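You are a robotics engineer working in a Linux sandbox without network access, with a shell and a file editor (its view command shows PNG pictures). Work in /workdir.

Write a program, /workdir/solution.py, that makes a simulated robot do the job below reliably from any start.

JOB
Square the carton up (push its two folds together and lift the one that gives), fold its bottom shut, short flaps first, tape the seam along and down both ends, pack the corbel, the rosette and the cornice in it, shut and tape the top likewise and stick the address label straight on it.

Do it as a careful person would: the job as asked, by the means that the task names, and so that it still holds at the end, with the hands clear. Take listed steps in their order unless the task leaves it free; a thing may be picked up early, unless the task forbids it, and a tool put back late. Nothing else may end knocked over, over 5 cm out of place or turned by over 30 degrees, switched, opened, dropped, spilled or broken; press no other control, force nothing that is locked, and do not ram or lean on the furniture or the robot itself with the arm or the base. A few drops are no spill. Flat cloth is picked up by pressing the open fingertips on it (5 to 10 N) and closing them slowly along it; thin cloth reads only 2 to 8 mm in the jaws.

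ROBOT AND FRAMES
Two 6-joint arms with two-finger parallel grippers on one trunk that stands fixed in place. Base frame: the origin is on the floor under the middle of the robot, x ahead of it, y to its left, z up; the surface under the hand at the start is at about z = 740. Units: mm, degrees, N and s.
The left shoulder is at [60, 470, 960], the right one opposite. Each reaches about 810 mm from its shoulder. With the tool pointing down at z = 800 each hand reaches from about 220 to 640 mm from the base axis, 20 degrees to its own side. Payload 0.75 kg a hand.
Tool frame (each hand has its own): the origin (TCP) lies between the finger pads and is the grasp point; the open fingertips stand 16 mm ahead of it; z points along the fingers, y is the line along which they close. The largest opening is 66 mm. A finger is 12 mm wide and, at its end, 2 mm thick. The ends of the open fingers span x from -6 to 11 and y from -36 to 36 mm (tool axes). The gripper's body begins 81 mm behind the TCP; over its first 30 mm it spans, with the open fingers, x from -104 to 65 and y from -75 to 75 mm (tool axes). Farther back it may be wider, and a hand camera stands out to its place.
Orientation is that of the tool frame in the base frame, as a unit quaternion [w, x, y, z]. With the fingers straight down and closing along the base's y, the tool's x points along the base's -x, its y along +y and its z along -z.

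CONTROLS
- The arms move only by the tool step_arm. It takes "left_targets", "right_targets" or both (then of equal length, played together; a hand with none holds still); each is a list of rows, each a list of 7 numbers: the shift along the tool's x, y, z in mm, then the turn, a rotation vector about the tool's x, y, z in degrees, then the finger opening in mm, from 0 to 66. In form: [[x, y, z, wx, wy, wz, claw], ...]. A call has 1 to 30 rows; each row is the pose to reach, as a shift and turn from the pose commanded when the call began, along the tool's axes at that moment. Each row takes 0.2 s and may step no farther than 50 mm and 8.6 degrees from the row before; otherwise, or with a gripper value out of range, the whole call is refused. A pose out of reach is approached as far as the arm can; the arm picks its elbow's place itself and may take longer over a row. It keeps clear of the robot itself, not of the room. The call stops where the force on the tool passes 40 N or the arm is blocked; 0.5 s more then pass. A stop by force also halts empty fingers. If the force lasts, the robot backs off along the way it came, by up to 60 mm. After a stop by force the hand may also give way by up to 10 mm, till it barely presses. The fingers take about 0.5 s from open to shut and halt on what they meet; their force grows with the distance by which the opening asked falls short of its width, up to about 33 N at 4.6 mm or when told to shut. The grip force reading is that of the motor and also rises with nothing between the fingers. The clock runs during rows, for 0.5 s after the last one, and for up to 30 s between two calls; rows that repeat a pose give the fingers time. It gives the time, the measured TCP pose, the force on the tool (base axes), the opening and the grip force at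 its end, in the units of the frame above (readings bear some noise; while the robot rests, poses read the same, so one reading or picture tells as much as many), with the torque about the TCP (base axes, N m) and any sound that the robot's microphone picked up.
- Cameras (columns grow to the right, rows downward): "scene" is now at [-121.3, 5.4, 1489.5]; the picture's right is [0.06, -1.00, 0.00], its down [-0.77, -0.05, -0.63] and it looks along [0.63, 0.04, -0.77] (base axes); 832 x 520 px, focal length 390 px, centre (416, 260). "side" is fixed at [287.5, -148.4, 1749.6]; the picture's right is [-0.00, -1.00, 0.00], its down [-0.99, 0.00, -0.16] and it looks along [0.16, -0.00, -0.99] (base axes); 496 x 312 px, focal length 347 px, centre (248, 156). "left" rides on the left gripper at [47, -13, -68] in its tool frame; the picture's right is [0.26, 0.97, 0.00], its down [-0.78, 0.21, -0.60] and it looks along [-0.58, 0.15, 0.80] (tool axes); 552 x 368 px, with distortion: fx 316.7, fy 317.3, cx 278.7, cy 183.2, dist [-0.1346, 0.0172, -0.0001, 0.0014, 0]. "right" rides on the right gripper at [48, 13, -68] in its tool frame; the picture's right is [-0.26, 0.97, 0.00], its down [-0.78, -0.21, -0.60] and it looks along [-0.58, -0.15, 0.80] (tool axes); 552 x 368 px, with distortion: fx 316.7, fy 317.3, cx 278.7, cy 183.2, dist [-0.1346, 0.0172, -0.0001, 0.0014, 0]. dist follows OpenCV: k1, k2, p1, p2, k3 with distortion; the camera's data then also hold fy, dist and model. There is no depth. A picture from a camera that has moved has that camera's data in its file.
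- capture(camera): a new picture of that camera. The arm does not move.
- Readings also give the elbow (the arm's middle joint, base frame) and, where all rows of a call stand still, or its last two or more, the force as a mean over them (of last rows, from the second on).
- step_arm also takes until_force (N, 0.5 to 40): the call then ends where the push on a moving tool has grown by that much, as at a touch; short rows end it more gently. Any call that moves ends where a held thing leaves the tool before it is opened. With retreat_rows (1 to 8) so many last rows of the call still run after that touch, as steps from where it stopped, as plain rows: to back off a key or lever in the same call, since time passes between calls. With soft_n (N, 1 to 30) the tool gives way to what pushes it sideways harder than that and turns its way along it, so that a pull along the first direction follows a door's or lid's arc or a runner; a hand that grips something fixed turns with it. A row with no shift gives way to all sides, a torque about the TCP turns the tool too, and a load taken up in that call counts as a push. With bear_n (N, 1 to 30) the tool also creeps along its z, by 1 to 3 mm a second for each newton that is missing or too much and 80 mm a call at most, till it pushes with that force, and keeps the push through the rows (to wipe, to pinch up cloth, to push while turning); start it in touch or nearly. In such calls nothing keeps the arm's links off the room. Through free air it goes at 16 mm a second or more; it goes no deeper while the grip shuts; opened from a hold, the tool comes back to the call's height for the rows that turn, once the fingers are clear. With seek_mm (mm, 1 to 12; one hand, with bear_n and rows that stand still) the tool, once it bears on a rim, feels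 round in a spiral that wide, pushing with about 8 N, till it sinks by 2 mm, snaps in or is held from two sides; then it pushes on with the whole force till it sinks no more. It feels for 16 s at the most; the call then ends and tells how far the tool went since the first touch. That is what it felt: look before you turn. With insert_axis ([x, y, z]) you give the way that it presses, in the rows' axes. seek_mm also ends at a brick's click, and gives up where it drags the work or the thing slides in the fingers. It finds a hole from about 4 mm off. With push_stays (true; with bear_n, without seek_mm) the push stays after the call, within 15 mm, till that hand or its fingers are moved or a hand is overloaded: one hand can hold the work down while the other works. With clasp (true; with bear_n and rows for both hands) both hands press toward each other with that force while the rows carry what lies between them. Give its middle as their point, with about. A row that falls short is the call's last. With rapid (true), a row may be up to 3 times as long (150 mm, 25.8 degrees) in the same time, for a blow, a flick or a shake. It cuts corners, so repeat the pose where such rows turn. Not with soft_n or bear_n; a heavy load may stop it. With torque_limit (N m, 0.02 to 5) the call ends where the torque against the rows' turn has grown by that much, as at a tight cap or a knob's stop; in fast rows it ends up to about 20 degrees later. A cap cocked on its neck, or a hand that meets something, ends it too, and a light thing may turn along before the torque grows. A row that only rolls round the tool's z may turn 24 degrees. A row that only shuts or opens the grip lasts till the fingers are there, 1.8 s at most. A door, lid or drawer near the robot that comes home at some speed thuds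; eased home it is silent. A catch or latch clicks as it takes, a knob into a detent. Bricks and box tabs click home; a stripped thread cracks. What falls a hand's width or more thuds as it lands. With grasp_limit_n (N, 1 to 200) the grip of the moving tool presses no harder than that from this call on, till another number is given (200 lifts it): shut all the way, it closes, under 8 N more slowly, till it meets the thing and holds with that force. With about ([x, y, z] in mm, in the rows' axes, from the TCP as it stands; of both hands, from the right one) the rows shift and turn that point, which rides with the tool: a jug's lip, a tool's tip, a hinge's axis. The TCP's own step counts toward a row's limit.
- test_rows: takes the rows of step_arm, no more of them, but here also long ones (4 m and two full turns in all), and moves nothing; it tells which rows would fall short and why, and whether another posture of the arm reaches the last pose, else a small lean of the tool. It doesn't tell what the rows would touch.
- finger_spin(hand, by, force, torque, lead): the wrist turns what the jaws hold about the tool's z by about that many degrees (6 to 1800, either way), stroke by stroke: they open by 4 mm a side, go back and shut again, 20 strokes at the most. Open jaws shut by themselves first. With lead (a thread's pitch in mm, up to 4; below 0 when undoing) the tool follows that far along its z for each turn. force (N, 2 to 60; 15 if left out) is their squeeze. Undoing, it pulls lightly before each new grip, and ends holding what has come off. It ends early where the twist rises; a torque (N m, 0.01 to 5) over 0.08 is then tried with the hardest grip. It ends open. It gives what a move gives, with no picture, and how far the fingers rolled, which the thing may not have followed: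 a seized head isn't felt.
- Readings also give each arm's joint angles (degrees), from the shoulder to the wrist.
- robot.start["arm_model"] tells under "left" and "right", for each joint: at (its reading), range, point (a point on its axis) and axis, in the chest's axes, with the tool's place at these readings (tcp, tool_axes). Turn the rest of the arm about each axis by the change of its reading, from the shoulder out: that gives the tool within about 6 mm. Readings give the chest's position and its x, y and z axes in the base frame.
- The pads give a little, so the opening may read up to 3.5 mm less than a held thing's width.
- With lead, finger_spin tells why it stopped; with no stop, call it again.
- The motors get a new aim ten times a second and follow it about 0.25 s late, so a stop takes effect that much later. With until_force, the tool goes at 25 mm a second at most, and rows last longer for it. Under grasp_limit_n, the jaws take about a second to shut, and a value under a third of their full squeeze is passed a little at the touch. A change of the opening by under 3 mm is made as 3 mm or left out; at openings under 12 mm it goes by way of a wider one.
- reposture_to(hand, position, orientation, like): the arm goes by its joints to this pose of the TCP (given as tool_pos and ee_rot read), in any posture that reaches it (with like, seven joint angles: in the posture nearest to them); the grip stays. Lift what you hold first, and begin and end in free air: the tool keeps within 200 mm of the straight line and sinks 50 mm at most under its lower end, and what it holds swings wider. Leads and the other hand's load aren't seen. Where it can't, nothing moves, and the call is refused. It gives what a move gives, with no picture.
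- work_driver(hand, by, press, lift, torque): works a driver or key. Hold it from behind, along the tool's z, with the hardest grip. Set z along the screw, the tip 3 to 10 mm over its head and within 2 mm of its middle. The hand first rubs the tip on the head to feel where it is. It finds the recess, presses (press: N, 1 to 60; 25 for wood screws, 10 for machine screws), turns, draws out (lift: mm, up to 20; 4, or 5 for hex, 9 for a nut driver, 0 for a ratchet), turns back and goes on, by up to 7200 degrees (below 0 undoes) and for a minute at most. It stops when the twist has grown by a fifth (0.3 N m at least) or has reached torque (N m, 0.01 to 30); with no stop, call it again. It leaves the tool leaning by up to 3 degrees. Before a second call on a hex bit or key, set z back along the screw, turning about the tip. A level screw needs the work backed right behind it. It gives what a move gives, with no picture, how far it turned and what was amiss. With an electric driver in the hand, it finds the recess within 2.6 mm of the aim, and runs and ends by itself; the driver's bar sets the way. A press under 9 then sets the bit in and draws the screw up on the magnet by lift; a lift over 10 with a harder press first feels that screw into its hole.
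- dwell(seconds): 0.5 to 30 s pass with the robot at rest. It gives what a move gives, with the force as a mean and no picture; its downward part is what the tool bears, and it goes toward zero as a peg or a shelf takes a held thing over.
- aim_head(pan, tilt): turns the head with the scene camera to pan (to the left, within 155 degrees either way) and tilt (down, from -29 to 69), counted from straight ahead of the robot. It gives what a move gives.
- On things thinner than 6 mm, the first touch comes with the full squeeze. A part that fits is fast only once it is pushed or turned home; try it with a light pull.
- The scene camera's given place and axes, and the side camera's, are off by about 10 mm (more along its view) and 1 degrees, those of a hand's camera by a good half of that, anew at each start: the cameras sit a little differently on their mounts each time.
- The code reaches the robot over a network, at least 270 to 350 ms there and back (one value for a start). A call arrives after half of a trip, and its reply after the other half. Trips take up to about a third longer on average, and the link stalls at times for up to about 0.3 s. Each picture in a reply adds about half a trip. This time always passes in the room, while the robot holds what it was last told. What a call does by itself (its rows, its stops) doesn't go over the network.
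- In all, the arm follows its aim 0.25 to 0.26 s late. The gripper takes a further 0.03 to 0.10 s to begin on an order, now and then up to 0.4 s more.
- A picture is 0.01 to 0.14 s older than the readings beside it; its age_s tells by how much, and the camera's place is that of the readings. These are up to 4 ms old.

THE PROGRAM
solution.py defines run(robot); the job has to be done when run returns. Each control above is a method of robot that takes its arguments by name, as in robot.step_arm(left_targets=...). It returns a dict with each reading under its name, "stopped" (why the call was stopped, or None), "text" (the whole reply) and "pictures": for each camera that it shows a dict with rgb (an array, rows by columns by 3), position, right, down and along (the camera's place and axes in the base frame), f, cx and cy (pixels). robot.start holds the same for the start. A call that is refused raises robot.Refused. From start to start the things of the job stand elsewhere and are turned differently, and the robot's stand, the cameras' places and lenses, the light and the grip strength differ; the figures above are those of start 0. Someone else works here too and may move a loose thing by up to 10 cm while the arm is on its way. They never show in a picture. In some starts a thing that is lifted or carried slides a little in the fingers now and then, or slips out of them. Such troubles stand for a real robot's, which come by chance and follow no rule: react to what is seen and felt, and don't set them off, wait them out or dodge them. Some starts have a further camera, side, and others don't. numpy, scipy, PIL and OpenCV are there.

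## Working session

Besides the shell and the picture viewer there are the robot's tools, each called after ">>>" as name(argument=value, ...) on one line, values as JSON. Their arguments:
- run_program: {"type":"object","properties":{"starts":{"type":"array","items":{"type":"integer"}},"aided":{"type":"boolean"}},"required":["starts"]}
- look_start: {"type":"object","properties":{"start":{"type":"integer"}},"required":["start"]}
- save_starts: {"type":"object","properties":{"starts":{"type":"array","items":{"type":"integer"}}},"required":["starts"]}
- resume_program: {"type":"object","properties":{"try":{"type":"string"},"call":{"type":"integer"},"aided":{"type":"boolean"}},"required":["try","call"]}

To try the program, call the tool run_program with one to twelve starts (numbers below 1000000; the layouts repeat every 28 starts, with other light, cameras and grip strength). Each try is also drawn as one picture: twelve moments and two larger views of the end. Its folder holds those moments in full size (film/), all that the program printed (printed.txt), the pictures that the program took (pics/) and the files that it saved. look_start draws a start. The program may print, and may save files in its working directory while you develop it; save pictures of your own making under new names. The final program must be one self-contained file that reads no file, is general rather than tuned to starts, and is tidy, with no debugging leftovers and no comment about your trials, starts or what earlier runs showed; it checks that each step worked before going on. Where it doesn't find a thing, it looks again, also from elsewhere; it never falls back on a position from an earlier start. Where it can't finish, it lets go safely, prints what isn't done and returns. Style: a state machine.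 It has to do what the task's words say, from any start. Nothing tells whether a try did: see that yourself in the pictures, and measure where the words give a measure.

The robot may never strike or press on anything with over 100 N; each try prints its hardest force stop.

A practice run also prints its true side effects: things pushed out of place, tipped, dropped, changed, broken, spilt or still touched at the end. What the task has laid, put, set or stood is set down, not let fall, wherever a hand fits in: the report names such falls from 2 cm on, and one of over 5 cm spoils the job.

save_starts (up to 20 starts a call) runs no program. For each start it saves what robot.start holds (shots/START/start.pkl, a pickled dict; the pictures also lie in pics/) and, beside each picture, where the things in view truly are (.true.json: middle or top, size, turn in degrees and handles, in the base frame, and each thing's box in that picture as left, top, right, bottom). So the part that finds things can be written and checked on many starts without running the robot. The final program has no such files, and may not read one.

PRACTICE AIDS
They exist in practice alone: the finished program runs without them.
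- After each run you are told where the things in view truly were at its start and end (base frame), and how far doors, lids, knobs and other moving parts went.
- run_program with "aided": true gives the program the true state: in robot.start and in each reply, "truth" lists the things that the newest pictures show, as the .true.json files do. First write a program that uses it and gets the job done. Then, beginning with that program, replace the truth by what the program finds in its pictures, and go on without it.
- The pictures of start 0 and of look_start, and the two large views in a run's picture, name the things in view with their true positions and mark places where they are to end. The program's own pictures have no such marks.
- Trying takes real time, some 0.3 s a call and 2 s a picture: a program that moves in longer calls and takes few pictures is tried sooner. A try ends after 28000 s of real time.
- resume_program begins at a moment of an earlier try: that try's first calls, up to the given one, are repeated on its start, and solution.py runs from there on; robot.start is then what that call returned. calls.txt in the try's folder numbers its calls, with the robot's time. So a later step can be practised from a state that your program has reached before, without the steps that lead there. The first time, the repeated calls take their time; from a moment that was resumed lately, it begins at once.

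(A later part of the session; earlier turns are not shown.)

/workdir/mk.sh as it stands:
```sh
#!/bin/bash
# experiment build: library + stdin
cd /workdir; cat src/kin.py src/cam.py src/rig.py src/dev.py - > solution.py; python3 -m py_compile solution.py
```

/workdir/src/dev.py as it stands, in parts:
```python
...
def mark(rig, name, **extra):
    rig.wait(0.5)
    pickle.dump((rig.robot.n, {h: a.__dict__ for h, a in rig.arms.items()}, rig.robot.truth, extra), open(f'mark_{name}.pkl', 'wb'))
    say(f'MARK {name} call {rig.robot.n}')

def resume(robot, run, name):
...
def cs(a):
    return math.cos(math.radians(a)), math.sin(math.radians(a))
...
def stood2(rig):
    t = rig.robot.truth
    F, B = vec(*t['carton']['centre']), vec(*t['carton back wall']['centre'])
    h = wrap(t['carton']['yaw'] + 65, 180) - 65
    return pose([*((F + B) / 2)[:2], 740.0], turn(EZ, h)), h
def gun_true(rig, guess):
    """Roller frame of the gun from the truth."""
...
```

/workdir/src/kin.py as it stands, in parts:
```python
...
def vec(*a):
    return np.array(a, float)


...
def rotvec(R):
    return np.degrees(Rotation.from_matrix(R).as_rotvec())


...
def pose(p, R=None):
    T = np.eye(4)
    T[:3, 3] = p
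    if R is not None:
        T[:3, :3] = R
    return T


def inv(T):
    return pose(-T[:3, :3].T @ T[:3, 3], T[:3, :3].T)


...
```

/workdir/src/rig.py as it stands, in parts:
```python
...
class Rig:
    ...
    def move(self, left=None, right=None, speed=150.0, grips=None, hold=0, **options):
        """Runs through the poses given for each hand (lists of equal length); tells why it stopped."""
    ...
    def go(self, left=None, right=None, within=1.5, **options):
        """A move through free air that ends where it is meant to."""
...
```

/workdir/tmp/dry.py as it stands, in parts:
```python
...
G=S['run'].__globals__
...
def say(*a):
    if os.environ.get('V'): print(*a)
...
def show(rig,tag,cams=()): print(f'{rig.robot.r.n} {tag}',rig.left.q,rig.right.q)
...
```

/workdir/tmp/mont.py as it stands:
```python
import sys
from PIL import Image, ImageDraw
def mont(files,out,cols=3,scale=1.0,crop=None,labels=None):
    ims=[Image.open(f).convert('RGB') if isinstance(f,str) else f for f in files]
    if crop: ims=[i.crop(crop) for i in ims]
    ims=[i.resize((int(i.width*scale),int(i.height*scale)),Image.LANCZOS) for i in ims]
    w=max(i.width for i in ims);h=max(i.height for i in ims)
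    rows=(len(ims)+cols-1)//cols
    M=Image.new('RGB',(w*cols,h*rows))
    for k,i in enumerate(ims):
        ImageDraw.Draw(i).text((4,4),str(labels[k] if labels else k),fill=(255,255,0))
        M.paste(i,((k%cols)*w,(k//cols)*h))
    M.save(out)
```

```bash
cd /workdir && cat src/kin.py src/cam.py src/rig.py src/dev.py
```

```text
import math

import cv2
import numpy as np
from scipy.spatial.transform import Rotation

EX, EY, EZ = np.eye(3)
DOWN = np.diag([-1.0, 1.0, -1.0])
SIDE = {"left": 1.0, "right": -1.0}
UPPER, FORE, HAND = math.hypot(300.0, 60.0), 300.0, 199.7
CRANK = math.atan2(60.0, 300.0)
LIMITS = np.array([[-175, 175], [-104, 70], [2, 178], [-175, 175], [-105, 126], [-175, 175]], float)


def vec(*a):
    return np.array(a, float)


def unit(v):
    return np.asarray(v, float) / np.linalg.norm(v)


def turn(axis, degrees):
    return Rotation.from_rotvec(unit(axis) * math.radians(degrees)).as_matrix()


def rotvec(R):
    return np.degrees(Rotation.from_matrix(R).as_rotvec())


def from_rotvec(w):
    return Rotation.from_rotvec(np.radians(w)).as_matrix()


def pose(p, R=None):
    T = np.eye(4)
    T[:3, 3] = p
    if R is not None:
        T[:3, :3] = R
    return T


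def inv(T):
    return pose(-T[:3, :3].T @ T[:3, 3], T[:3, :3].T)


def apply(T, p):
    return np.asarray(p, float) @ T[:3, :3].T + T[:3, 3]


def shifted(T, d):
    return pose(T[:3, 3] + d, T[:3, :3])


def blend(A, B, s):
    w = rotvec(A[:3, :3].T @ B[:3, :3])
    return pose(A[:3, 3] * (1 - s) + B[:3, 3] * s, A[:3, :3] @ from_rotvec(w * s))


def gap(A, B):
    return np.linalg.norm(A[:3, 3] - B[:3, 3]), np.linalg.norm(rotvec(A[:3, :3].T @ B[:3, :3]))


def wrap(a, period=360.0):
    return (a + period / 2) % period - period / 2


def aim(heading=0.0, lean=0.0, roll=0.0):
    """Tool axes: fingers lean from straight down toward the heading, then roll about themselves."""
    return turn(EZ, heading) @ turn(EY, -lean) @ DOWN @ turn(EZ, roll)


def quat(R):
    x, y, z, w = Rotation.from_matrix(R).as_quat()
    return [float(w), float(x), float(y), float(z)]


def from_quat(q):
    return Rotation.from_quat([q[1], q[2], q[3], q[0]]).as_matrix()


def forward(hand, q):
    """The tool's pose, and a point and the axis of each joint."""
    s = SIDE[hand]
    shoulder = vec(60.0, 470.0 * s, 960.0)
    R1 = turn(EZ, -s * q[0])
    a = math.radians(q[1]) + CRANK
    elbow = shoulder + R1 @ vec(math.sin(a), 0, math.cos(a)) * UPPER
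    R3 = R1 @ turn(EY, q[1] + q[2] - 90.0)
    wrist = elbow + R3[:, 0] * FORE
    R4 = R3 @ turn(EX, -s * q[3])
    R5 = R4 @ turn(EY, q[4])
    R6 = R5 @ turn(EX, -s * q[5]) @ turn(EY, 90.0)
    points = np.array([shoulder, shoulder, elbow, wrist, wrist, wrist])
    axes = np.array([-s * EZ, R1[:, 1], R1[:, 1], -s * R3[:, 0], R4[:, 1], -s * R5[:, 0]])
    return pose(wrist + R6[:, 2] * HAND, R6), points, axes


def jacobian(hand, q, point=(0.0, 0.0, 0.0)):
    T, points, axes = forward(hand, q)
    return np.vstack([np.cross(axes, apply(T, point) - points).T / 1000.0, axes.T])


def inverse(hand, T, near=None):
    """Joint angles for a pose, with the wrist nearest to the given ones; None out of reach."""
    s = SIDE[hand]
    w = T[:3, 3] - T[:3, 2] * HAND - vec(60.0, 470.0 * s, 960.0)
    r, d = math.hypot(w[0], w[1]), np.linalg.norm(w)
    if not 30.0 < d < UPPER + FORE - 0.5:
        return None
    q0 = -s * math.degrees(math.atan2(w[1], w[0]))
    q1 = math.degrees(math.atan2(r, w[2]) - math.acos((UPPER ** 2 + d * d - FORE ** 2) / (2 * UPPER * d)) - CRANK)
    q2 = math.degrees(math.acos((d * d - UPPER ** 2 - FORE ** 2) / (2 * UPPER * FORE)) + CRANK)
    M = (turn(EZ, -s * q0) @ turn(EY, q1 + q2 - 90.0)).T @ T[:3, :3] @ turn(EY, -90.0)
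    b = math.degrees(math.acos(np.clip(M[0, 0], -1, 1)))
    a, c = math.degrees(math.atan2(M[1, 0], -M[2, 0])), math.degrees(math.atan2(M[0, 1], M[0, 2]))
    options = [vec(q0, q1, q2, -s * a, b, -s * c), vec(q0, q1, q2, wrap(-s * a + 180), -b, wrap(-s * c + 180))]
    if near is None:
        return min(options, key=lambda q: abs(q[3]) + 0.5 * abs(q[5]))
    for q in options:
        q[[3, 5]] = near[[3, 5]] + wrap(q[[3, 5]] - near[[3, 5]])
    return min(options, key=lambda q: np.abs(q - near).sum())


def posture(hand, T, bend):
    """Joint angles for a pose with the wrist bent down (1) or up (-1)."""
    q = inverse(hand, T)
    if q is not None and q[4] * bend < 0:
        q[3:] = wrap(q[3] + 180), -q[4], wrap(q[5] + 180)
    return q


def margin(q):
    """Degrees by which the joints stay inside their ranges."""
    return -90.0 if q is None else float(min((q - LIMITS[:, 0]).min(), (LIMITS[:, 1] - q).min()))


def follow(hand, path, q):
    """The least margin along a path that begins near the joint angles q, and the angles at its end."""
    least = 180.0
    for T in path:
        last, q = q, inverse(hand, T, q)
        if q is None or (last is not None and np.abs(q - last).max() > 60):
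            return -90.0, last
        least = min(least, margin(q))
    return least, q


class Camera:
    """A picture with the place and the lens of its camera."""

    def __init__(self, shot):
        self.rgb = np.ascontiguousarray(shot["rgb"])
        axes = np.array([shot["right"], shot["down"], shot["along"]], float).T
        self.T = pose(shot["position"], Rotation.from_matrix(axes).as_matrix())
        self.f = vec(shot["f"], shot.get("fy", shot["f"]))
        self.c = vec(shot["cx"], shot["cy"])
        self.dist = np.array(shot.get("dist", np.zeros(5)), float)

    def project(self, points):
        p = apply(inv(self.T), points)
        n = p[..., :2] / np.maximum(p[..., 2:], 1e-3)
        k1, k2, p1, p2, k3 = self.dist
        x, y = n[..., 0], n[..., 1]
        r2 = np.minimum(x * x + y * y, 3.0)
        radial = 1 + r2 * (k1 + r2 * (k2 + r2 * k3))
        u = x * radial + 2 * p1 * x * y + p2 * (r2 + 2 * x * x)
        v = y * radial + p1 * (r2 + 2 * y * y) + 2 * p2 * x * y
        return np.stack([u, v], -1) * self.f + self.c - 0.5

    def rays(self, pixels):
        K = np.array([[self.f[0], 0, self.c[0]], [0, self.f[1], self.c[1]], [0, 0, 1]])
        n = cv2.undistortPoints(np.asarray(pixels, float).reshape(-1, 1, 2) + 0.5, K, self.dist)[:, 0]
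        return np.c_[n, np.ones(len(n))] @ self.T[:3, :3].T

    def on_level(self, pixels, z):
        d = self.rays(pixels)
        return self.T[:3, 3] + d * ((z - self.T[2, 3]) / d[:, 2])[:, None]

    def sample(self, points, image=None):
        uv = self.project(points).astype(np.float32)
        return cv2.remap(self.rgb if image is None else image, uv[..., 0], uv[..., 1], cv2.INTER_LINEAR)


SAG = vec(0.0, 1.8, 1.2, 2.5, 1.8, 0.0)
FRICTION = vec(0.12, 0.55, 0.55, 0.25, 0.3, 0.2)
STIFFNESS = np.radians(vec(75.0, 130.0, 160.0, 30.0, 60.0, 20.0))


class Trouble(Exception):
    """A step did not work."""


class Arm:
    """One arm: where it is meant to be, what it was told, where it reads, and how its joints give."""

    def __init__(self, hand):
        self.hand = hand
        self.play, self.run, self.nudge = np.zeros(6), np.zeros(6), np.zeros(6)
        self.give = np.c_[SAG, FRICTION, np.zeros((6, 2))]
        self.doubt = np.array([np.diag([(0.3 * s) ** 2, (0.5 * f) ** 2, (0.4 * s) ** 2, 0.04])
                               for s, f in zip(SAG, FRICTION)])
        self.grip, self.load, self.push, self.point = 66.0, 0.0, np.zeros(3), np.zeros(3)
        self.at = self.told = self.want = self.q = self.q_want = None
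        self.force = self.moment = self.opening = self.squeeze = None

    def read(self, reply):
        h = self.hand
        self.at = pose(reply[h + "_tool_pos"], from_quat(reply[h + "_ee_rot"]))
        self.q = np.delete(np.array(reply[h + "_joint angles"], float), 2)
        q = inverse(h, self.at, self.q)
        if q is not None and np.abs(q - self.q).max() < 1.0:
            self.q = q
        self.force, self.moment = np.array(reply[h + "_ft_force"]), np.array(reply[h + "_moment"])
        self.opening, self.squeeze = reply[h + "_opening"], reply[h + "_grasp_force"]

    def rest_here(self, told, exact=False):
        self.told, self.want, self.q_want = told, self.at.copy(), self.q.copy()
        self.play[:] = self.run[:] = 0
        self.keep_order()
        if not exact:
            self.doubt[:, 3, 3] += (FRICTION + 0.1) ** 2

    def terms(self, q):
        lever = -jacobian(self.hand, q)[2]
        return np.c_[lever, -self.play, lever * self.load, np.ones(6)]

    def lead(self, q):
        """By how much each joint's command has to differ from its angle."""
        return self.push @ jacobian(self.hand, q, self.point)[:3] / STIFFNESS - (self.terms(q) * self.give).sum(1)

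    def keep_order(self, change=0.0):
        q = inverse(self.hand, self.told, self.q_want)
        if q is not None:
            self.nudge = np.clip(q + change - self.q_want - self.lead(self.q_want), -3, 3)

    def order(self, T):
        """The command that makes the soft joints come to rest at T."""
        q = inverse(self.hand, T, self.q_want)
        if margin(q) < 0:
            raise Trouble(f"the {self.hand} hand cannot reach {np.round(T[:3, 3])}")
        dq = q - self.q_want
        self.play = np.clip(self.play + dq / 0.2, -1, 1)
        self.run = np.where(dq * self.run >= 0, self.run + dq, dq)
        self.nudge *= math.exp(-np.abs(dq[:3]).max() / 1.5 - np.abs(dq[3:]).max() / 4.0)
        self.want, self.q_want = T, q
        return forward(self.hand, q + self.lead(q) + self.nudge)[0]

    def learn(self):
        """After a move through free air: a Kalman step on each joint's sag and friction."""
        q = inverse(self.hand, self.told, self.q)
        if q is None:
            return
        for j, x in enumerate(self.terms(self.q_want)):
            if abs(self.run[j]) > 1.0:
                P = self.doubt[j]
                P[3, 3] += 0.01
                gain = P @ x / (x @ P @ x + (0.03 if j < 3 else 0.1))
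                self.give[j] += gain * np.clip(self.q[j] - q[j] - x @ self.give[j], -1.5, 1.5)
                P -= np.outer(gain, x @ P)
        self.give[:, 1] = np.clip(self.give[:, 1], 0.3 * FRICTION, 2.5 * FRICTION)
        self.run[:] = 0
        self.keep_order()

    def trim(self):
        """Changes the command by the distance between the wanted and the read pose."""
        error = self.q_want - self.q
        error[np.abs(error) < 0.08] = 0
        play = np.where((error * self.play > 0.5 * np.abs(error)) | (error == 0), self.play, 0.7 * np.sign(error))
        change = 0.9 * error + self.give[:, 1] * (play - self.play)
        self.play = play
        self.keep_order(change)


class Rig:
    """Moves both arms along paths of base-frame poses."""

    def __init__(self, robot):
        self.robot = robot
        self.left, self.right = Arm("left"), Arm("right")
        self.arms = {"left": self.left, "right": self.right}
        self.clock = 0.0
        self.read(robot.start)
        for arm in self.arms.values():
            arm.rest_here(arm.at.copy())

    def read(self, reply):
        for arm in self.arms.values():
            arm.read(reply)
        self.clock, self.reply = reply["clock"], reply

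    def look(self, camera):
        return Camera(self.robot.capture(camera=camera)["pictures"][camera])

    def wait(self, seconds):
        self.read(self.robot.dwell(seconds=seconds))

    def swing(self, hand, T, like=None):
        """Goes to T by the joints, through free air."""
        arm = self.arms[hand]
        q = inverse(hand, T, like)
        if q is None:
            raise Trouble(f"the {hand} hand cannot reach {np.round(T[:3, 3])}")
        self.read(self.robot.reposture_to(hand=hand, position=T[:3, 3].tolist(), orientation=quat(T[:3, :3]),
                                          like=np.insert(q, 2, 0.0).tolist()))
        arm.rest_here(T, exact=True)
        arm.give[:, 3], arm.doubt[:, 3, :], arm.doubt[:, :, 3] = 0, 0, 0
        arm.doubt[:, 3, 3] = 0.04
        arm.keep_order()

    def by_joints(self, hand, T, bend=None):
        """The path on which the joints turn evenly to where T needs them; bend is the wrist's sign there."""
        start = self.arms[hand].q_want
        end = posture(hand, T, bend or np.sign(start[4]))
        if margin(end) < 0:
            raise Trouble(f"the {hand} hand cannot reach {np.round(T[:3, 3])}")
        stations = [start, end]
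        if start[4] * end[4] < 0:
            middle = start + (end - start) * start[4] / (start[4] - end[4])
            stations[1:1] = [np.r_[middle[:4], 17.5 * np.sign(q[4]), middle[5]] for q in (start, end)]
        path = []
        for a, b in zip(stations, stations[1:]):
            n = math.ceil(np.abs((b - a) * vec(2, 2, 1.5, 1, 1, 1)).max() / 5.01)
            path += [forward(hand, a + (b - a) * s)[0] for s in np.linspace(0, 1, n + 1)[1:]]
        return path

    def move(self, left=None, right=None, speed=150.0, grips=None, hold=0, **options):
        """Runs through the poses given for each hand (lists of equal length); tells why it stopped."""
        paths = {h: [p] if isinstance(p, np.ndarray) else list(p)
                 for h, p in (("left", left), ("right", right)) if p is not None}
        for h, g in (grips or {}).items():
            self.arms[h].grip = g
        step, twist = min(speed * 0.2, 36.0), min(max(speed * 0.045, 2.0), 6.0)
        rows = {h: [] for h in paths}
        for k in range(max(len(p) for p in paths.values())):
            legs = {h: (p[min(k, len(p)) - 1] if k else self.arms[h].want, p[min(k, len(p) - 1)])
                    for h, p in paths.items()}
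            n = max(1, math.ceil(max(max(d / step, a / twist) for d, a in (gap(*leg) for leg in legs.values()))))
            for h, leg in legs.items():
                rows[h] += [blend(*leg, (i + 1) / n) for i in range(n)]
        for h in rows:
            rows[h] += rows[h][-1:] * hold
        count = len(next(iter(rows.values())))
        size = math.ceil(count / math.ceil(count / 28))
        for i in range(0, count, size):
            stop = self.send({h: r[i:i + size] for h, r in rows.items()}, options)
            if stop:
                return stop
        return None

    def send(self, rows, options):
        orders = {h: [self.arms[h].order(T) for T in r] for h, r in rows.items()}
        jumps = [gap(self.arms[h].told, o[0]) for h, o in orders.items()]
        extra = math.ceil(max(max(d / 48.0, a / 8.3) for d, a in jumps)) - 1
        targets = {}
        for h, o in orders.items():
            arm = self.arms[h]
            o[:0] = [blend(arm.told, o[0], (i + 1) / (extra + 1)) for i in range(extra)]
            steps = [inv(arm.told) @ T for T in o]
            targets[h + "_targets"] = [[*D[:3, 3].tolist(), *rotvec(D[:3, :3]).tolist(), float(arm.grip)] for D in steps]
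        self.read(self.robot.step_arm(**targets, **options))
        stop = self.reply["stopped"]
        for h, o in orders.items():
            arm = self.arms[h]
            if h + " hand out of reach" in self.reply["text"]:
                stop = stop or "out of reach"
                arm.rest_here(forward(h, arm.q + arm.lead(arm.q))[0])
            elif not self.reply["stopped"] and "bear_n" not in options:
                arm.told = o[-1]
            elif stop and "row's line" in self.reply["text"]:
                line = [blend(A, B, s) for A, B in zip([arm.told] + o, o) for s in np.linspace(0, 1, 6)]
                arm.rest_here(min(line, key=lambda T: np.dot(gap(T, arm.at), (1.0, 0.5))))
            else:
                arm.rest_here(arm.at.copy())
        if stop and "now the measured one" in self.reply["text"]:
            for arm in self.arms.values():
                arm.rest_here(arm.at.copy())
        return stop

    def settle(self, *hands, within=1.5, rounds=3):
        """Trims the commands till the hands read where they are meant to be."""
        for _ in range(rounds):
            off = [h for h in hands if np.dot(gap(self.arms[h].at, self.arms[h].want), (1.0, 1.0)) > within + 0.5]
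            if not off:
                return
            for h in off:
                self.arms[h].trim()
            self.send({h: [self.arms[h].want] * 2 for h in off}, {})

    def go(self, left=None, right=None, within=1.5, **options):
        """A move through free air that ends where it is meant to."""
        stop = self.move(left, right, **options)
        if not stop:
            hands = [h for h, p in (("left", left), ("right", right)) if p is not None]
            for h in hands:
                self.arms[h].learn()
            self.settle(*hands, within=within)
        return stop

    def fingers(self, hand, opening, **options):
        self.arms[hand].grip = opening
        self.read(self.robot.step_arm(**{hand + "_targets": [[0.0] * 6 + [float(opening)]] * 2}, **options))
        if self.reply["stopped"] and "now the measured one" in self.reply["text"]:
            for arm in self.arms.values():
                arm.rest_here(arm.at.copy())
        return self.arms[hand].opening


import pickle, os, time, sys
np.set_printoptions(precision=1, suppress=True, linewidth=200)
_LOG = open('log.txt', 'w')
def say(*a):
    print(*a, file=_LOG, flush=True)

class Spy:
    """Counts calls and keeps the newest truth."""
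    def __init__(self, robot, n=0):
        self.r, self.n, self.start, self.Refused = robot, n, robot.start, robot.Refused
        self.truth = {}
        self.note(robot.start)
    def note(self, rep):
        for t in rep.get('truth') or []:
            self.truth[t['name']] = dict(t, n=self.n)
    def __getattr__(self, name):
        def f(**kw):
            self.n += 1
            rep = getattr(self.r, name)(**kw)
            self.note(rep)
            if rep.get('stopped'): say('   STOP', self.n, [l for l in rep['text'].split('\n') if 'stopped' in l])
            for l in rep['text'].split('\n'):
                if 'sound' in l or 'heard' in l or 'short' in l: say('   ', self.n, l[:500])
            return rep
        return f

def carton_state(spy):
    t = spy.truth
    c = t.get('carton', {})
    s = f"c{[int(v) for v in c.get('centre',[])]} y{c.get('yaw')} t{c.get('tilt')}{'' if c.get('n')==spy.n else '?'} "
    for w in ('left', 'back', 'right'):
        k = f'carton {w} wall'
        if k in t: s += f"{w[0].upper()}={t[k]['now']:.0f}{'' if t[k]['n']==spy.n else '?'} "
    for e in ('bottom', 'top'):
        s += e[0] + '['
        for w in ('left', 'right', 'front', 'back'):
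            k = f'carton {w} {e} flap'
            s += (f"{t[k]['now']:.0f}{'' if t[k]['n']==spy.n else '?'} " if k in t else '- ')
        s += '] '
    return s

def show(rig, tag, cams=('scene',)):
    for c in cams: rig.look(c)
    say(f'#{rig.robot.n} {tag}:', carton_state(rig.robot), '|', *[f"{h[0]} e{(a.at[:3,3]-a.want[:3,3]).round().astype(int)} F{a.force.round().astype(int)}" for h, a in rig.arms.items()])

def mark(rig, name, **extra):
    rig.wait(0.5)
    pickle.dump((rig.robot.n, {h: a.__dict__ for h, a in rig.arms.items()}, rig.robot.truth, extra), open(f'mark_{name}.pkl', 'wb'))
    say(f'MARK {name} call {rig.robot.n}')

def resume(robot, run, name):
    import glob
    n, arms, truth, extra = pickle.load(open(glob.glob(f'/workdir/runs/{run}*/mark_{name}.pkl')[0], 'rb'))
    rig = Rig(Spy(robot, n))
    rig.robot.truth = {**truth, **rig.robot.truth}
    for h, d in arms.items():
        assert gap(d['at'], rig.arms[h].at)[0] < 3
        rig.arms[h].__dict__.update(d)
    return rig, extra

def tip(p, R, y=0.0):
    """The pose that has the fingertips at p."""
    return pose(np.asarray(p, float) - 16.0 * R[:, 2] - y * R[:, 1], R)
def cs(a):
    return math.cos(math.radians(a)), math.sin(math.radians(a))
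JLOG = []
_send = Rig.send
def send_logged(self, rows, options):
    stop = _send(self, rows, options)
    for h in rows:
        a = self.arms[h]
        JLOG.append(dict(n=self.robot.n, h=h, qw=a.q_want.copy(), qc=inverse(h, a.told, a.q), q=inverse(h, a.at, a.q), play=a.play.copy(), bias=a.give[:,1].copy(), F=a.force, M=a.moment, e=a.at[:3,3]-a.want[:3,3], stop=stop, t=self.clock, load=a.load))
    pickle.dump(JLOG, open('jlog.pkl', 'wb'))
    return stop
Rig.send = send_logged

def frame(rig, name='carton'):
    t = rig.robot.truth[name]
    return pose([*t['centre'][:2], 740.0], turn(EZ, t['yaw'] + 90)), t['yaw'] + 90
def tips(arm):
    return arm.at[:3, 3] + 16 * arm.at[:3, 2]
def fresh(robot, n):
    rig = Rig(Spy(robot, n))
    for a in rig.arms.values(): a.grip = round(a.opening)
    return rig
def stood_frame(rig):
    """x: along the seam to the far right end, y: across to the left; origin on the table."""
    t = rig.robot.truth
    F, B = vec(*t['carton']['centre']), vec(*t['carton back wall']['centre'])
    h = wrap(t['carton']['yaw'] + 45, 180) - 45
    return pose([*((F + B) / 2)[:2], 740.0], turn(EZ, h)), h
def stood2(rig):
    t = rig.robot.truth
    F, B = vec(*t['carton']['centre']), vec(*t['carton back wall']['centre'])
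    h = wrap(t['carton']['yaw'] + 65, 180) - 65
    return pose([*((F + B) / 2)[:2], 740.0], turn(EZ, h)), h
def gun_true(rig, guess):
    """Roller frame of the gun from the truth."""
    from scipy.optimize import least_squares
    t = rig.robot.truth['red tape gun']; c = vec(*t['centre']); d = vec(*t['handles'][0]) - c
    def res(w):
        Rm = guess[:3, :3] @ from_rotvec(w); a = Rm[:, 0]
        return np.r_[Rm @ vec(-93.7, -17.7, 0) - d, 2 * (math.degrees(math.acos(np.clip(Rm[2, 2], -1, 1))) - t['tilt']),
                     2 * math.hypot(a[0], a[1]) * wrap(math.degrees(math.atan2(a[1], a[0])) - t['yaw']) * (abs(a[2]) < 0.9), 0.01 * w]
    r = least_squares(res, np.zeros(3)); Rm = guess[:3, :3] @ from_rotvec(r.x)
    return pose(c, Rm) @ pose(vec(140.5, -49.5, 0)), np.abs(r.fun).max()
```

```bash
cd /workdir && cat tmp/run039.py; echo ------; cat tmp/run.py
```

```text
def run(robot):
    rig,x=resume(robot,'033','short'); L,R=rig.left,rig.right
    h=-41; K=pose(vec(378,-125,740),turn(EZ,h)); Z=172; dry=hasattr(robot,'told')
    def kp(s,n,z,hd,lean,roll,y=0): return tip(apply(K,vec(s,n,Z+z)),aim(h+hd,lean,roll),y)
    def kv(*a): return K[:3,:3]@vec(*a)
    def arc(b,r,off):
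        c,s=cs(b); return r*s-off*c, r*c+off*s
    def hold(a,up): c,s=cs(a); return kp(76.5*c,76.5*s,-10+up,a,0,-90)
    def ll(n,z,s=-60): return kp(s,n,z,0,32,0)
    rig.go(rig.by_joints('left',ll(115,90,-170)),grips={'left':0})
    rig.go(right=[shifted(R.want,vec(0,0,12)),hold(-90,12)],speed=60); rig.move(right=hold(-90,-1),speed=30); show(rig,'placed')
    if not dry: K,h=stood2(rig); say(K[:3,3],h)
    def first(b,r,off):
        d,z=arc(b,r,off); return ll(75-d,z)
    rig.go(first(0,55,35))
    for bs in ((0,15,30),(45,60),(75,90)):
        c,s=cs(bs[1]); L.push=kv(0,-c,-s)*4
        rig.move([first(b,48,3+5*cs(b)[0]) for b in bs],speed=60)
    L.push=vec(0,0,-10); rig.move(L.want,hold=2); show(rig,'press')
    R.push=vec(0,0,0); rig.fingers('right',50)
    def rv(n,z,s=60): return kp(s,n,z,-90,0,-90)
    def second(b,r,off):
        d,z=arc(b,r,off); return rv(-75+d+25,z)
    rig.move(right=[rv(-76,50,40),second(0,52,12)],speed=80)
    for bs in ((15,30),(45,60),(75,90)):
        c,s=cs(bs[1]); R.push=kv(0,c,-s)*2.8
        rig.move(right=[second(b,50,3) for b in bs],speed=60)
    R.push=vec(0,0,-8); rig.move(right=R.want,hold=2)
    L.push=vec(0,0,0); rig.move(ll(15,18),speed=60); rig.go(ll(0,15),grips={'left':56}); L.push=vec(0,0,-10); rig.move(ll(0,3),speed=30,hold=1)
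    R.push=vec(0,0,0)
    rig.go(right=shifted(R.want,kv(30,0,60))); rig.go(right=rig.by_joints('right',tip([400,-400,1000],aim(10,0))))
    show(rig,'shut')
    if not dry: K,h=stood2(rig); say(K[:3,3],h)
    mark(rig,'shut',K=K,h=h)
    t=rig.robot.truth['red tape gun']; Gw=pose(t['centre'],turn(EZ,t['yaw']))@pose(vec(140.5,-49.5,0))
    T=Gw@pose(vec(-192,32,-5),aim(180,0,0))
    G=[pose(vec(-197,33,-11),turn(EY,-48)@aim(180,0,0))]
    def gun(take=False):
        if dry: return
        Gw,e=gun_true(rig,R.at@inv(G[0])); g=inv(Gw)@R.at; k=inv(K)@Gw
        say('   roller',k[:3,3],'psi',round(math.degrees(math.atan2(k[0,0],-k[2,0]))),'axis',k[:3,2].round(2).tolist(),'G',g[:3,3],'slip',rotvec(G[0][:3,:3].T@g[:3,:3]),'op',R.opening,'M',(K[:3,:3].T@R.moment).round(2).tolist())
        if take: G[0]=g
    rig.go(right=rig.by_joints('right',shifted(T,vec(0,0,110))),grips={'right':56}); show(rig,'above',('right',))
    rig.go(right=T,speed=80); rig.fingers('right',0); R.load=3.0
    rig.go(right=shifted(T,vec(0,0,200)),speed=80); show(rig,'high',('right','scene',)); gun(True)
    Z=175
    def gp(s,z,psi,n=0):
        c,sn=cs(psi); a=vec(sn,0,-c); b=vec(c,0,sn)
        return K@pose(vec(s,n,z),np.c_[a,b,np.cross(a,b)])@G[0]
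    rig.go(right=rig.by_joints('right',gp(150,Z+30,-30),1)); show(rig,'ready',('right','left','scene')); gun(True)
    mark(rig,'ready',K=K,h=h,G=G[0],T=T)
    R.point=inv(G[0])[:3,3]
    rig.go(right=gp(140,Z-35,-32))
    R.push=kv(-5,0,0); rig.move(right=gp(121,Z-35,-32),speed=30,hold=2); show(rig,'touch',('scene',)); gun()
    rig.move(right=gp(121,Z+22,-32),speed=40)
    R.push=kv(0,0,0); rig.move(right=gp(103,Z+20,-28),speed=60)
    R.push=kv(0,0,-6); rig.move(right=gp(103,Z+13,-25),speed=60,hold=1); show(rig,'land',('scene',)); gun()
    rig.move(right=gp(15,Z+13,-15),speed=50); show(rig,'top',('left','scene')); gun()
    L.push=vec(0,0,0); rig.move(ll(0,25),speed=60); show(rig,'free',('left','scene'))
    def side(z): return kp(-55,52,z,-50,55,0)
    rig.go([ll(50,25),side(18)],grips={'left':0}); L.push=vec(0,0,-12); rig.move(side(0),speed=30,hold=1); show(rig,'side',('left','scene'))
    mark(rig,'side',K=K,h=h,G=G[0],T=T)
    rig.move(right=gp(-90,Z+13,35),speed=50); show(rig,'top',('left','scene')); gun()
    rig.move(right=gp(-135,Z+13,44),speed=40); show(rig,'off',('scene',)); gun()
    R.push=kv(0,0,0); rig.move(right=gp(-130,Z-10,49),speed=60)
    R.push=kv(5,0,0); rig.move(right=gp(-121,Z-10,49),speed=60,hold=1); show(rig,'wall',('scene',)); gun()
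    rig.move(right=gp(-121,Z-60,49),speed=40); show(rig,'down',('scene',)); gun()
    R.push=kv(0,0,0); rig.move(right=gp(-135,Z-60,45),speed=60); rig.move(right=gp(-150,Z+10,20),speed=60); show(rig,'up',('scene',)); gun()
    rig.move(right=gp(-140,Z+80,0),speed=60); show(rig,'cut',('scene',)); gun()
    mark(rig,'taped',K=K,h=h,G=G[0],T=T)
------
def run(robot):
    rig,x=resume(robot,'039','side'); L,R=rig.left,rig.right
    dry=type(robot).__name__=='Fake'; K,h=stood2(rig); G=[x['G']]; Z=175; say(K[:3,3],h)
    def kv(*a): return K[:3,:3]@vec(*a)
    def gun(take=False):
        if dry: return
        Gw,e=gun_true(rig,R.at@inv(G[0])); g=inv(Gw)@R.at; k=inv(K)@Gw
        say('   roller',k[:3,3],'read',(inv(K)@R.at@inv(G[0]))[:3,3],'psi',round(math.degrees(math.atan2(k[0,0],-k[2,0]))),'axis',k[:3,2].round(2).tolist(),'slip',rotvec(G[0][:3,:3].T@g[:3,:3]),'op',R.opening,'M',(K[:3,:3].T@R.moment).round(2).tolist())
    def gp(s,z,psi,n=0):
        c,sn=cs(psi); a=vec(sn,0,-c); b=vec(c,0,sn)
        return K@pose(vec(s,n,z),np.c_[a,b,np.cross(a,b)])@G[0]
    rig.move(right=gp(-90,Z+13,35),speed=50); show(rig,'top',('scene',)); gun()
    rig.move(right=gp(-135,Z+13,44),speed=40); show(rig,'off',('scene',)); gun()
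    R.push=kv(0,0,0); rig.move(right=gp(-130,Z-10,54),speed=60); show(rig,'by',('scene',)); gun()
    for F in (3,5,7):
        R.push=kv(F,0,0); rig.move(right=gp(-121,Z-10,54),speed=60,hold=1); show(rig,'wall',('left','scene',)); gun()
    rig.move(right=gp(-121,Z-60,54),speed=40); show(rig,'down',('left','scene',)); gun()
    R.push=kv(0,0,0); rig.move(right=gp(-135,Z-60,45),speed=60); rig.move(right=gp(-170,Z+10,20),speed=60); show(rig,'up',('scene',)); gun()
    rig.move(right=gp(-140,Z+110,0),speed=60); show(rig,'cut',('scene',)); gun()
    rig.go(right=gp(100,Z+110,-20)); show(rig,'away',('scene',)); gun()
    mark(rig,'taped',K=K,h=h,G=G[0],T=x['T'])
```

```bash
cd /workdir && cat runs/040*/log.txt | cut -c1-300; cat tmp/geo.py tmp/dry.py tmp/dv.py
```

```text
[ 379.5 -129.5  740. ] -42.0
    238 heard: rip, rip, rip, rip
#239 top: c[433, -74, 864] y138.0 t90 L=88 B=92 R=88 b[94 91 90 90 ] t[0? -0 -1 2? ]  | l e[-2 -2  5] F[-3  4 32] r e[ -6  -1 -10] F[ 2 -9 -1]
   roller [-85.7 -11.  187. ] read [-96.   -9.9 177.2] psi 38 axis [-0.04, -1.0, 0.02] slip [-4.6 -0.9  0.6] op 22.6 M [0.1, -0.25, 0.24]
#241 off: c[433, -74, 864] y138.0 t90 L=88 B=92 R=88 b[94 91 90 90 ] t[0? -0 -1 2? ]  | l e[-2 -2  5] F[-2  3 32] r e[-12   1 -20] F[  1 -13  -8]
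   roller [-160.4  -12.   163.4] read [-154.   -13.9  162.3] psi 39 axis [-0.02, -1.0, 0.02] slip [ 1.1  0.5 -1.8] op 21.6 M [0.06, 0.51, 0.2]
#243 by: c[433, -74, 864] y138.0 t90 L=88 B=92 R=88 b[94 91 90 90 ] t[0? -0 -1 2? ]  | l e[-2 -2  5] F[-2  3 31] r e[-3 -2  1] F[  2 -14  -5]
   roller [-141.1    0.8  162.2] read [-135.8   -2.1  161.1] psi 50 axis [-0.01, -1.0, -0.03] slip [ 0.5  0.6 -2. ] op 21.6 M [-0.04, 0.52, 0.2]
#246 wall: c[433, -74, 864] y138.0 t90 L=88 B=92 R=88 b[94 91 90 90 ] t[0? -0 -1 2? ]  | l e[-2 -2  5] F[-2  3 32] r e[ 6 -5 -4] F[-2 17 -5]
   roller [-121.7   -0.3  159.1] read [-114.9   -3.   159.9] psi 51 axis [-0.03, -1.0, -0.02] slip [ 1.5  0.5 -2. ] op 21.6 M [-0.1, 0.52, -0.21]
#249 wall: c[433, -74, 864] y138.0 t90 L=88 B=92 R=88 b[94 91 90 90 ] t[0? -0 -1 2? ]  | l e[-2 -2  5] F[-2  2 31] r e[ 7 -5 -3] F[-5 18 -4]
   roller [-121.7   -0.   158.7] read [-113.6   -2.1  161.5] psi 51 axis [-0.05, -1.0, -0.03] slip [ 1.1  0.2 -3.2] op 21.8 M [-0.15, 0.86, -0.1]
    250 heard: rip
#252 wall: c[433, -74, 864] y138.0 t90 L=88 B=92 R=88 b[94 91 90 90 ] t[0? -0 -1 2? ]  | l e[-2 -2  5] F[-2  1 31] r e[ 8 -8 -2] F[-4 20 -5]
   roller [-120.5   -0.8  159.1] read [-110.1   -2.6  163.6] psi 50 axis [-0.05, -1.0, -0.03] slip [ 1.9 -0.  -3.8] op 22.1 M [-0.13, 0.91, -0.15]
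#255 down: c[433, -74, 864] y138.0 t90 L=88 B=92 R=88 b[94 91 90 90 ] t[0? -0 -1 2? ]  | l e[-2 -2  5] F[-2  2 30] r e[ 9 -8  1] F[-4  2  1]
   roller [-120.5    0.9  110.7] read [-108.3   -2.7  116.5] psi 50 axis [-0.03, -1.0, -0.04] slip [ 2.7  0.7 -3.5] op 22.1 M [-0.12, 0.76, -0.3]
#258 up: c[433, -74, 864] y138.0 t90 L=88 B=92 R=88 b[94 91 90 90 ] t[0? -0 -1 2? ]  | l e[-2 -3  5] F[-2  1 31] r e[-4  0 -1] F[ 0  8 -6]
   roller [-186.2    1.1  185.3] read [-175.4   -1.9  184.1] psi 16 axis [0.01, -1.0, -0.02] slip [ 2.8  1.  -2. ] op 21.8 M [-0.07, -0.04, -0.17]
    259 heard: snap
#260 cut: c[433, -74, 864] y138.0 t90 L=88 B=92 R=88 b[94 91 90 90 ] t[0? -0 -1 2? ]  | l e[-2 -3  5] F[ 0  1 31] r e[-2  0  3] F[ 3  3 -6]
   roller [-149.7    9.7  291.4] read [-143.    -0.2  287.9] psi -3 axis [-0.09, -1.0, -0.03] slip [-1.5  1.9 -5.5] op 21.6 M [0.32, 0.1, 0.02]
#264 away: c[433, -74, 864] y138.0 t90 L=88 B=92 R=88 b[94 91 90 90 ] t[0? -0 -1 2? ]  | l e[-2 -3  5] F[ 0  1 31] r e[ 0  0 -1] F[15  2  5]
   roller [ 95.8   1.  284.4] read [ 99.7  -0.9 284.3] psi -21 axis [-0.01, -1.0, -0.0] slip [ 0.7  0.6 -1.1] op 21.6 M [-0.05, 0.1, 0.17]
MARK taped call 265
exec(open('/workdir/src/kin.py').read())
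np.set_printoptions(precision=0, suppress=True, linewidth=200)
def cs(a): return math.cos(math.radians(a)), math.sin(math.radians(a))
def tip(p,R,y=0.0): return pose(np.asarray(p,float)-16*R[:,2]-y*R[:,1],R)
def box(T,x,y,z,name=''):
    lo=np.array([x[0],y[0],z[0]],float);hi=np.array([x[1],y[1],z[1]],float)
    return (T@pose((lo+hi)/2),(hi-lo)/2,name)
def hand_boxes(T,op,hand=None,q=None,fingers=True):
    B=[box(T,(-22,22),(-75,75),(-135,-81),'rail'),box(T,(-70,-20),(-20,20),(-150,-113),'brack'),box(T,(-104,-66),(-24,24),(-137,-98),'mount'),box(T,(20,65),(-28,28),(-100,-58),'cam'),box(T,(-32,32),(-32,32),(-225,-135),'wrist')]
    if fingers:
      for sg in (1,-1):
        for z0 in range(0,96,16):
            w=min(6+0.3*(z0+8),27); t=2+0.27*(z0+8)
            B.append(box(T,(-w,w),sorted((sg*op/2,sg*(op/2+t))),(16-z0-16,16-z0),f'fing{z0}'))
    if q is not None:
        _,P,_=forward(hand,q)
        for a,b,nm,r in ((P[2],P[3],'fore',30),(P[0],P[2],'upper',35)):
            z=unit(b-a);x=unit(np.cross(z,EZ+0.01));B.append(box(pose(a,np.c_[x,np.cross(z,x),z]),(-r,r),(-r,r),(0,np.linalg.norm(b-a)),nm))
    return B
def pts(b,step=8):
    T,h,_=b
    g=[np.linspace(-v,v,max(2,int(2*v/step)+1)) for v in h]
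    P=np.stack(np.meshgrid(*g,indexing='ij'),-1).reshape(-1,3)
    P=P[(np.abs(np.abs(P)-h)<1e-6).any(1)]
    return apply(T,P)
def sdf(b,P):
    d=np.abs(apply(inv(b[0]),P))-b[1]
    return np.linalg.norm(np.maximum(d,0),axis=1)+np.minimum(d.max(1),0)
def clear(A,B):
    best=(999,'','')
    for a in A:
        P=None
        for b in B:
            if np.linalg.norm(a[0][:3,3]-b[0][:3,3])-np.linalg.norm(a[1])-np.linalg.norm(b[1])>best[0]: continue
            if P is None: P=pts(a)
            d=min(sdf(b,P).min(),sdf(a,pts(b)).min())
            if d<best[0]: best=(int(round(d)),a[2],b[2])
    return best
def carton(K,Z,near=0,far=0,plus=0,minus=0):
    B={'body':box(K,(-108,108),(-78,78),(0,Z-4),'body')}
    for nm,hd,d,w,zz,b in (('far',0,105,72,Z-4,far),('near',180,105,72,Z-4,near),('plus',90,75,105,Z,plus),('minus',-90,75,105,Z,minus)):
        H=K@pose(vec(0,0,0),turn(EZ,hd))@pose(vec(d,0,zz),turn(EY,-b))
        B[nm]=box(H,(0,3),(-w,w),(0,76),nm)
    return B
TABLE=box(np.eye(4),(150,900),(-700,900),(700,740),'table'); PLATE=box(np.eye(4),(-100,190),(-700,700),(790,833),'plate')
"""dry.py RUN MARK : kinematic dry run of solution.py (reach, singularities, hand-hand / table / plate clearance)."""
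import sys, pickle, glob, os, runpy
sys.path.insert(0,'/workdir/tmp')
from geo import *
import geo
os.chdir('/workdir/tmp')
S=runpy.run_path('/workdir/solution.py')
class Fake:
    class Refused(Exception): pass
    def __init__(s,q,told,op,truth):
        s.q,s.told,s.op,s.truth,s.n,s.t=q,told,op,truth,0,0.0
        s.start=s.rep()
    def rep(s):
        r=dict(clock=s.t,stopped=None,text='',truth=s.truth)
        for h in s.q:
            T=forward(h,s.q[h])[0]
            r.update({h+'_tool_pos':T[:3,3],h+'_ee_rot':quat(T[:3,:3]),h+'_joint angles':np.insert(s.q[h],2,0),h+'_ft_force':np.zeros(3),h+'_moment':np.zeros(3),h+'_opening':s.op[h],h+'_grasp_force':0})
        return r
    def step_arm(s,left_targets=None,right_targets=None,**kw):
        s.n+=1; rows={h:r for h,r in (('left',left_targets),('right',right_targets)) if r}
        base=dict(s.told); worst={}
        def note(k,v,txt):
            if k not in worst or v<worst[k][0]: worst[k]=(v,txt)
        N=len(next(iter(rows.values())))
        for i in range(N):
            for h,r in rows.items():
                T=base[h]@pose(r[i][:3],from_rotvec(r[i][3:6])); s.told[h]=T; s.op[h]=r[i][6]
                qc=inverse(h,T,s.q[h])
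                if qc is None: note(h+'reach',0,f'{h} UNREACHABLE {T[:3,3]}'); continue
                a=ARMS.get(h); q=qc-(a.lead(qc) if a is not None else 0)
                if abs(q[4])<12: note(h+'q5',abs(q[4]),f'{h} q5 {q}')
                if np.abs(q-s.q[h]).max()>22: note(h+'dq',-np.abs(q-s.q[h]).max(),f'{h} jump {s.q[h]}->{q}')
                if margin(qc)<3: note(h+'m',margin(qc),f'{h} margin {qc}')
                s.q[h]=q
            if i%3==0 or i==N-1:
                B={h:hand_boxes(forward(h,s.q[h])[0],s.op[h],h,s.q[h]) for h in s.q}
                if np.linalg.norm(s.told['left'][:3,3]-s.told['right'][:3,3])<450:
                    c=clear(B['left'],B['right'])
                    if c[0]<15: note('hh',c[0],f'hands {c}')
                for h in rows:
                    if s.told[h][2,3]<960:
                        c=clear([b for b in B[h] if not b[2].startswith('fing') and b[2]!='upper'],[TABLE,PLATE])
                        if c[0]<12: note(h+'tb',c[0],f'{h} {c}')
        s.t+=0.2*N+0.9
        for v,txt in worst.values(): print(f'  call {s.n}:',txt)
        return s.rep()
    def dwell(s,seconds): s.n+=1; s.t+=seconds; return s.rep()
    def aim_head(s,**k): s.n+=1; return s.rep()
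    def capture(s,camera):
        s.n+=1; return dict(s.rep(),pictures={camera:dict(rgb=np.zeros((2,2,3),np.uint8),right=EX,down=EY,along=EZ,position=EX,f=1,cx=1,cy=1)})
ARMS={}
G=S['run'].__globals__
_init=G['Rig'].__init__
def init(self,robot):
    _init(self,robot); ARMS.update(self.arms)
G['Rig'].__init__=init
def say(*a):
    if os.environ.get('V'): print(*a)
G['say']=say
def show(rig,tag,cams=()): print(f'{rig.robot.r.n} {tag}',rig.left.q,rig.right.q)
G['show']=show
n,arms,truth,extra=pickle.load(open(glob.glob(f'/workdir/runs/{sys.argv[1]}*/mark_{sys.argv[2]}.pkl')[0],'rb'))
F=Fake({h:a['q'].copy() for h,a in arms.items()},{h:a['told'].copy() for h,a in arms.items()},{h:a['opening'] for h,a in arms.items()},list(truth.values()))
try: S['run'](F)
except G['Trouble'] as e:
    import traceback; print('TROUBLE',e,[f.lineno-open('/workdir/solution.py').read().split('\n').index('def run(robot):') for f in traceback.extract_tb(e.__traceback__) if f.name=='run'],{h:a.q_want for h,a in ARMS.items()})
print('time',round(F.t))
import sys,json,glob,pickle
exec(open('/workdir/src/kin.py').read()); exec(open('/workdir/src/cam.py').read())
from PIL import Image,ImageDraw
from mont import mont
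np.set_printoptions(precision=1,suppress=True,linewidth=200)
def load(f):
    d=json.load(open(f[:-4]+'.json')); d['rgb']=np.array(Image.open(f).convert('RGB')); return Camera(d)
def gam(a,g=0.5): return (255*(a/255.)**g).astype(np.uint8)
def ortho(c,x0,x1,y0,y1,z,s=1.0,grid=20,g=0.5):
    xs=np.arange(x1,x0,-s); ys=np.arange(y1,y0,-s)
    P=np.stack(list(np.meshgrid(xs,ys,indexing='ij'))+[np.full((len(xs),len(ys)),z)],-1)
    im=Image.fromarray(gam(c.sample(P),g)); d=ImageDraw.Draw(im,'RGBA')
    if grid:
        for x in range(int(np.ceil(x0/grid))*grid,int(x1),grid): d.line([(0,(x1-x)/s),(im.width,(x1-x)/s)],fill=(0,255,255,60)); d.text((0,(x1-x)/s),str(x))
        for y in range(int(np.ceil(y0/grid))*grid,int(y1),grid): d.line([((y1-y)/s,0),((y1-y)/s,im.height)],fill=(0,255,255,60)); d.text(((y1-y)/s,im.height-12),str(y))
    return im
```

View /workdir/start0/pics/000_scene.png

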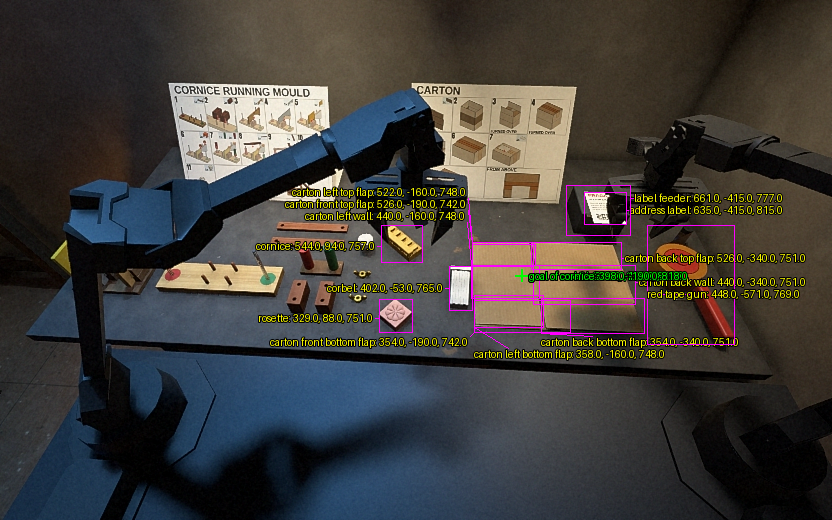

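```bash
cd /workdir && cat > tmp/run.py <<'E'
def run(robot):
    rig,x=resume(robot,'039','side'); L,R=rig.left,rig.right
    dry=type(robot).__name__=='Fake'; K,h=stood2(rig); G=[x['G']]; Z=175; say(K[:3,3],h)
    def kv(*a): return K[:3,:3]@vec(*a)
    def gun(take=False):
        if dry: return
        Gw,e=gun_true(rig,R.at@inv(G[0])); g=inv(Gw)@R.at; k=inv(K)@Gw
        say('   roller',k[:3,3],'read',(inv(K)@R.at@inv(G[0]))[:3,3],'psi',round(math.degrees(math.atan2(k[0,0],-k[2,0]))),'axis',k[:3,2].round(2).tolist(),'slip',rotvec(G[0][:3,:3].T@g[:3,:3]),'op',R.opening,'M',(K[:3,:3].T@R.moment).round(2).tolist())
    def gp(s,z,psi,n=0):
        c,sn=cs(psi); a=vec(sn,0,-c); b=vec(c,0,sn)
        return K@pose(vec(s,n,z),np.c_[a,b,np.cross(a,b)])@G[0]
    L.push=vec(0,0,-15); rig.move(L.want,hold=1)
    rig.move(right=gp(-90,Z+13,35,5),speed=50); show(rig,'top',('scene',)); gun()
    R.push=kv(0,0,-3); rig.move(right=gp(-125,Z+13,48,5),speed=40); show(rig,'off',('scene',)); gun()
    R.push=kv(0,0,0); rig.move(right=gp(-130,Z-5,56),speed=60); show(rig,'by',('scene',)); gun()
    R.push=kv(10,0,0); rig.move(right=gp(-121,Z-5,56),speed=60,hold=1); show(rig,'wall',('scene',)); gun()
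    for z in (25,45,62):
        rig.move(right=gp(-121,Z-z,56),speed=30); show(rig,'down',('scene',)); gun()
    R.push=kv(0,0,0); rig.move(right=gp(-135,Z-60,45),speed=60); rig.move(right=gp(-170,Z+10,20),speed=60); show(rig,'up',('scene',)); gun()
    rig.move(right=gp(-140,Z+110,0),speed=60); show(rig,'cut',('scene',)); gun()
    rig.go(right=gp(100,Z+110,-20)); show(rig,'away',('scene',)); gun()
    mark(rig,'taped',K=K,h=h,G=G[0],T=x['T'])
E
./mk.sh < tmp/run.py && python3 tmp/dry.py 039 side | tail -20
```

```text
2 top [ 47.6  30.6  89.3  70.   36.8 -94.3] [ 83.8  13.9  77.4 -50.6  72.1  31.2]
3 off [ 47.6  30.6  89.3  70.   36.8 -94.3] [ 93.1  28.2  64.2 -60.2  84.1  30.5]
4 by [ 47.6  30.6  89.3  70.   36.8 -94.3] [ 96.4  35.1  62.6 -65.5  87.8  31.8]
5 wall [ 47.6  30.6  89.3  70.   36.8 -94.3] [ 95.8  33.6  65.4 -65.6  87.   32.3]
6 down [ 47.6  30.6  89.3  70.   36.8 -94.3] [ 95.8  34.4  67.9 -65.9  85.6  35.3]
7 down [ 47.6  30.6  89.3  70.   36.8 -94.3] [ 95.8  35.5  69.9 -66.1  84.3  38.1]
8 down [ 47.6  30.6  89.3  70.   36.8 -94.3] [ 95.8  36.5  71.4 -66.4  83.3  40.5]
10 up [ 47.6  30.6  89.3  70.   36.8 -94.3] [ 83.7  12.7  73.1 -39.5  69.9  33.8]
11 cut [ 47.6  30.6  89.3  70.   36.8 -94.3] [ 63.8   4.   63.4 -11.   72.   15.3]
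12 away [ 47.6  30.6  89.3  70.   36.8 -94.3] [ 11.1  18.6  49.2  37.4  84.8 -23.3]
time 30
```

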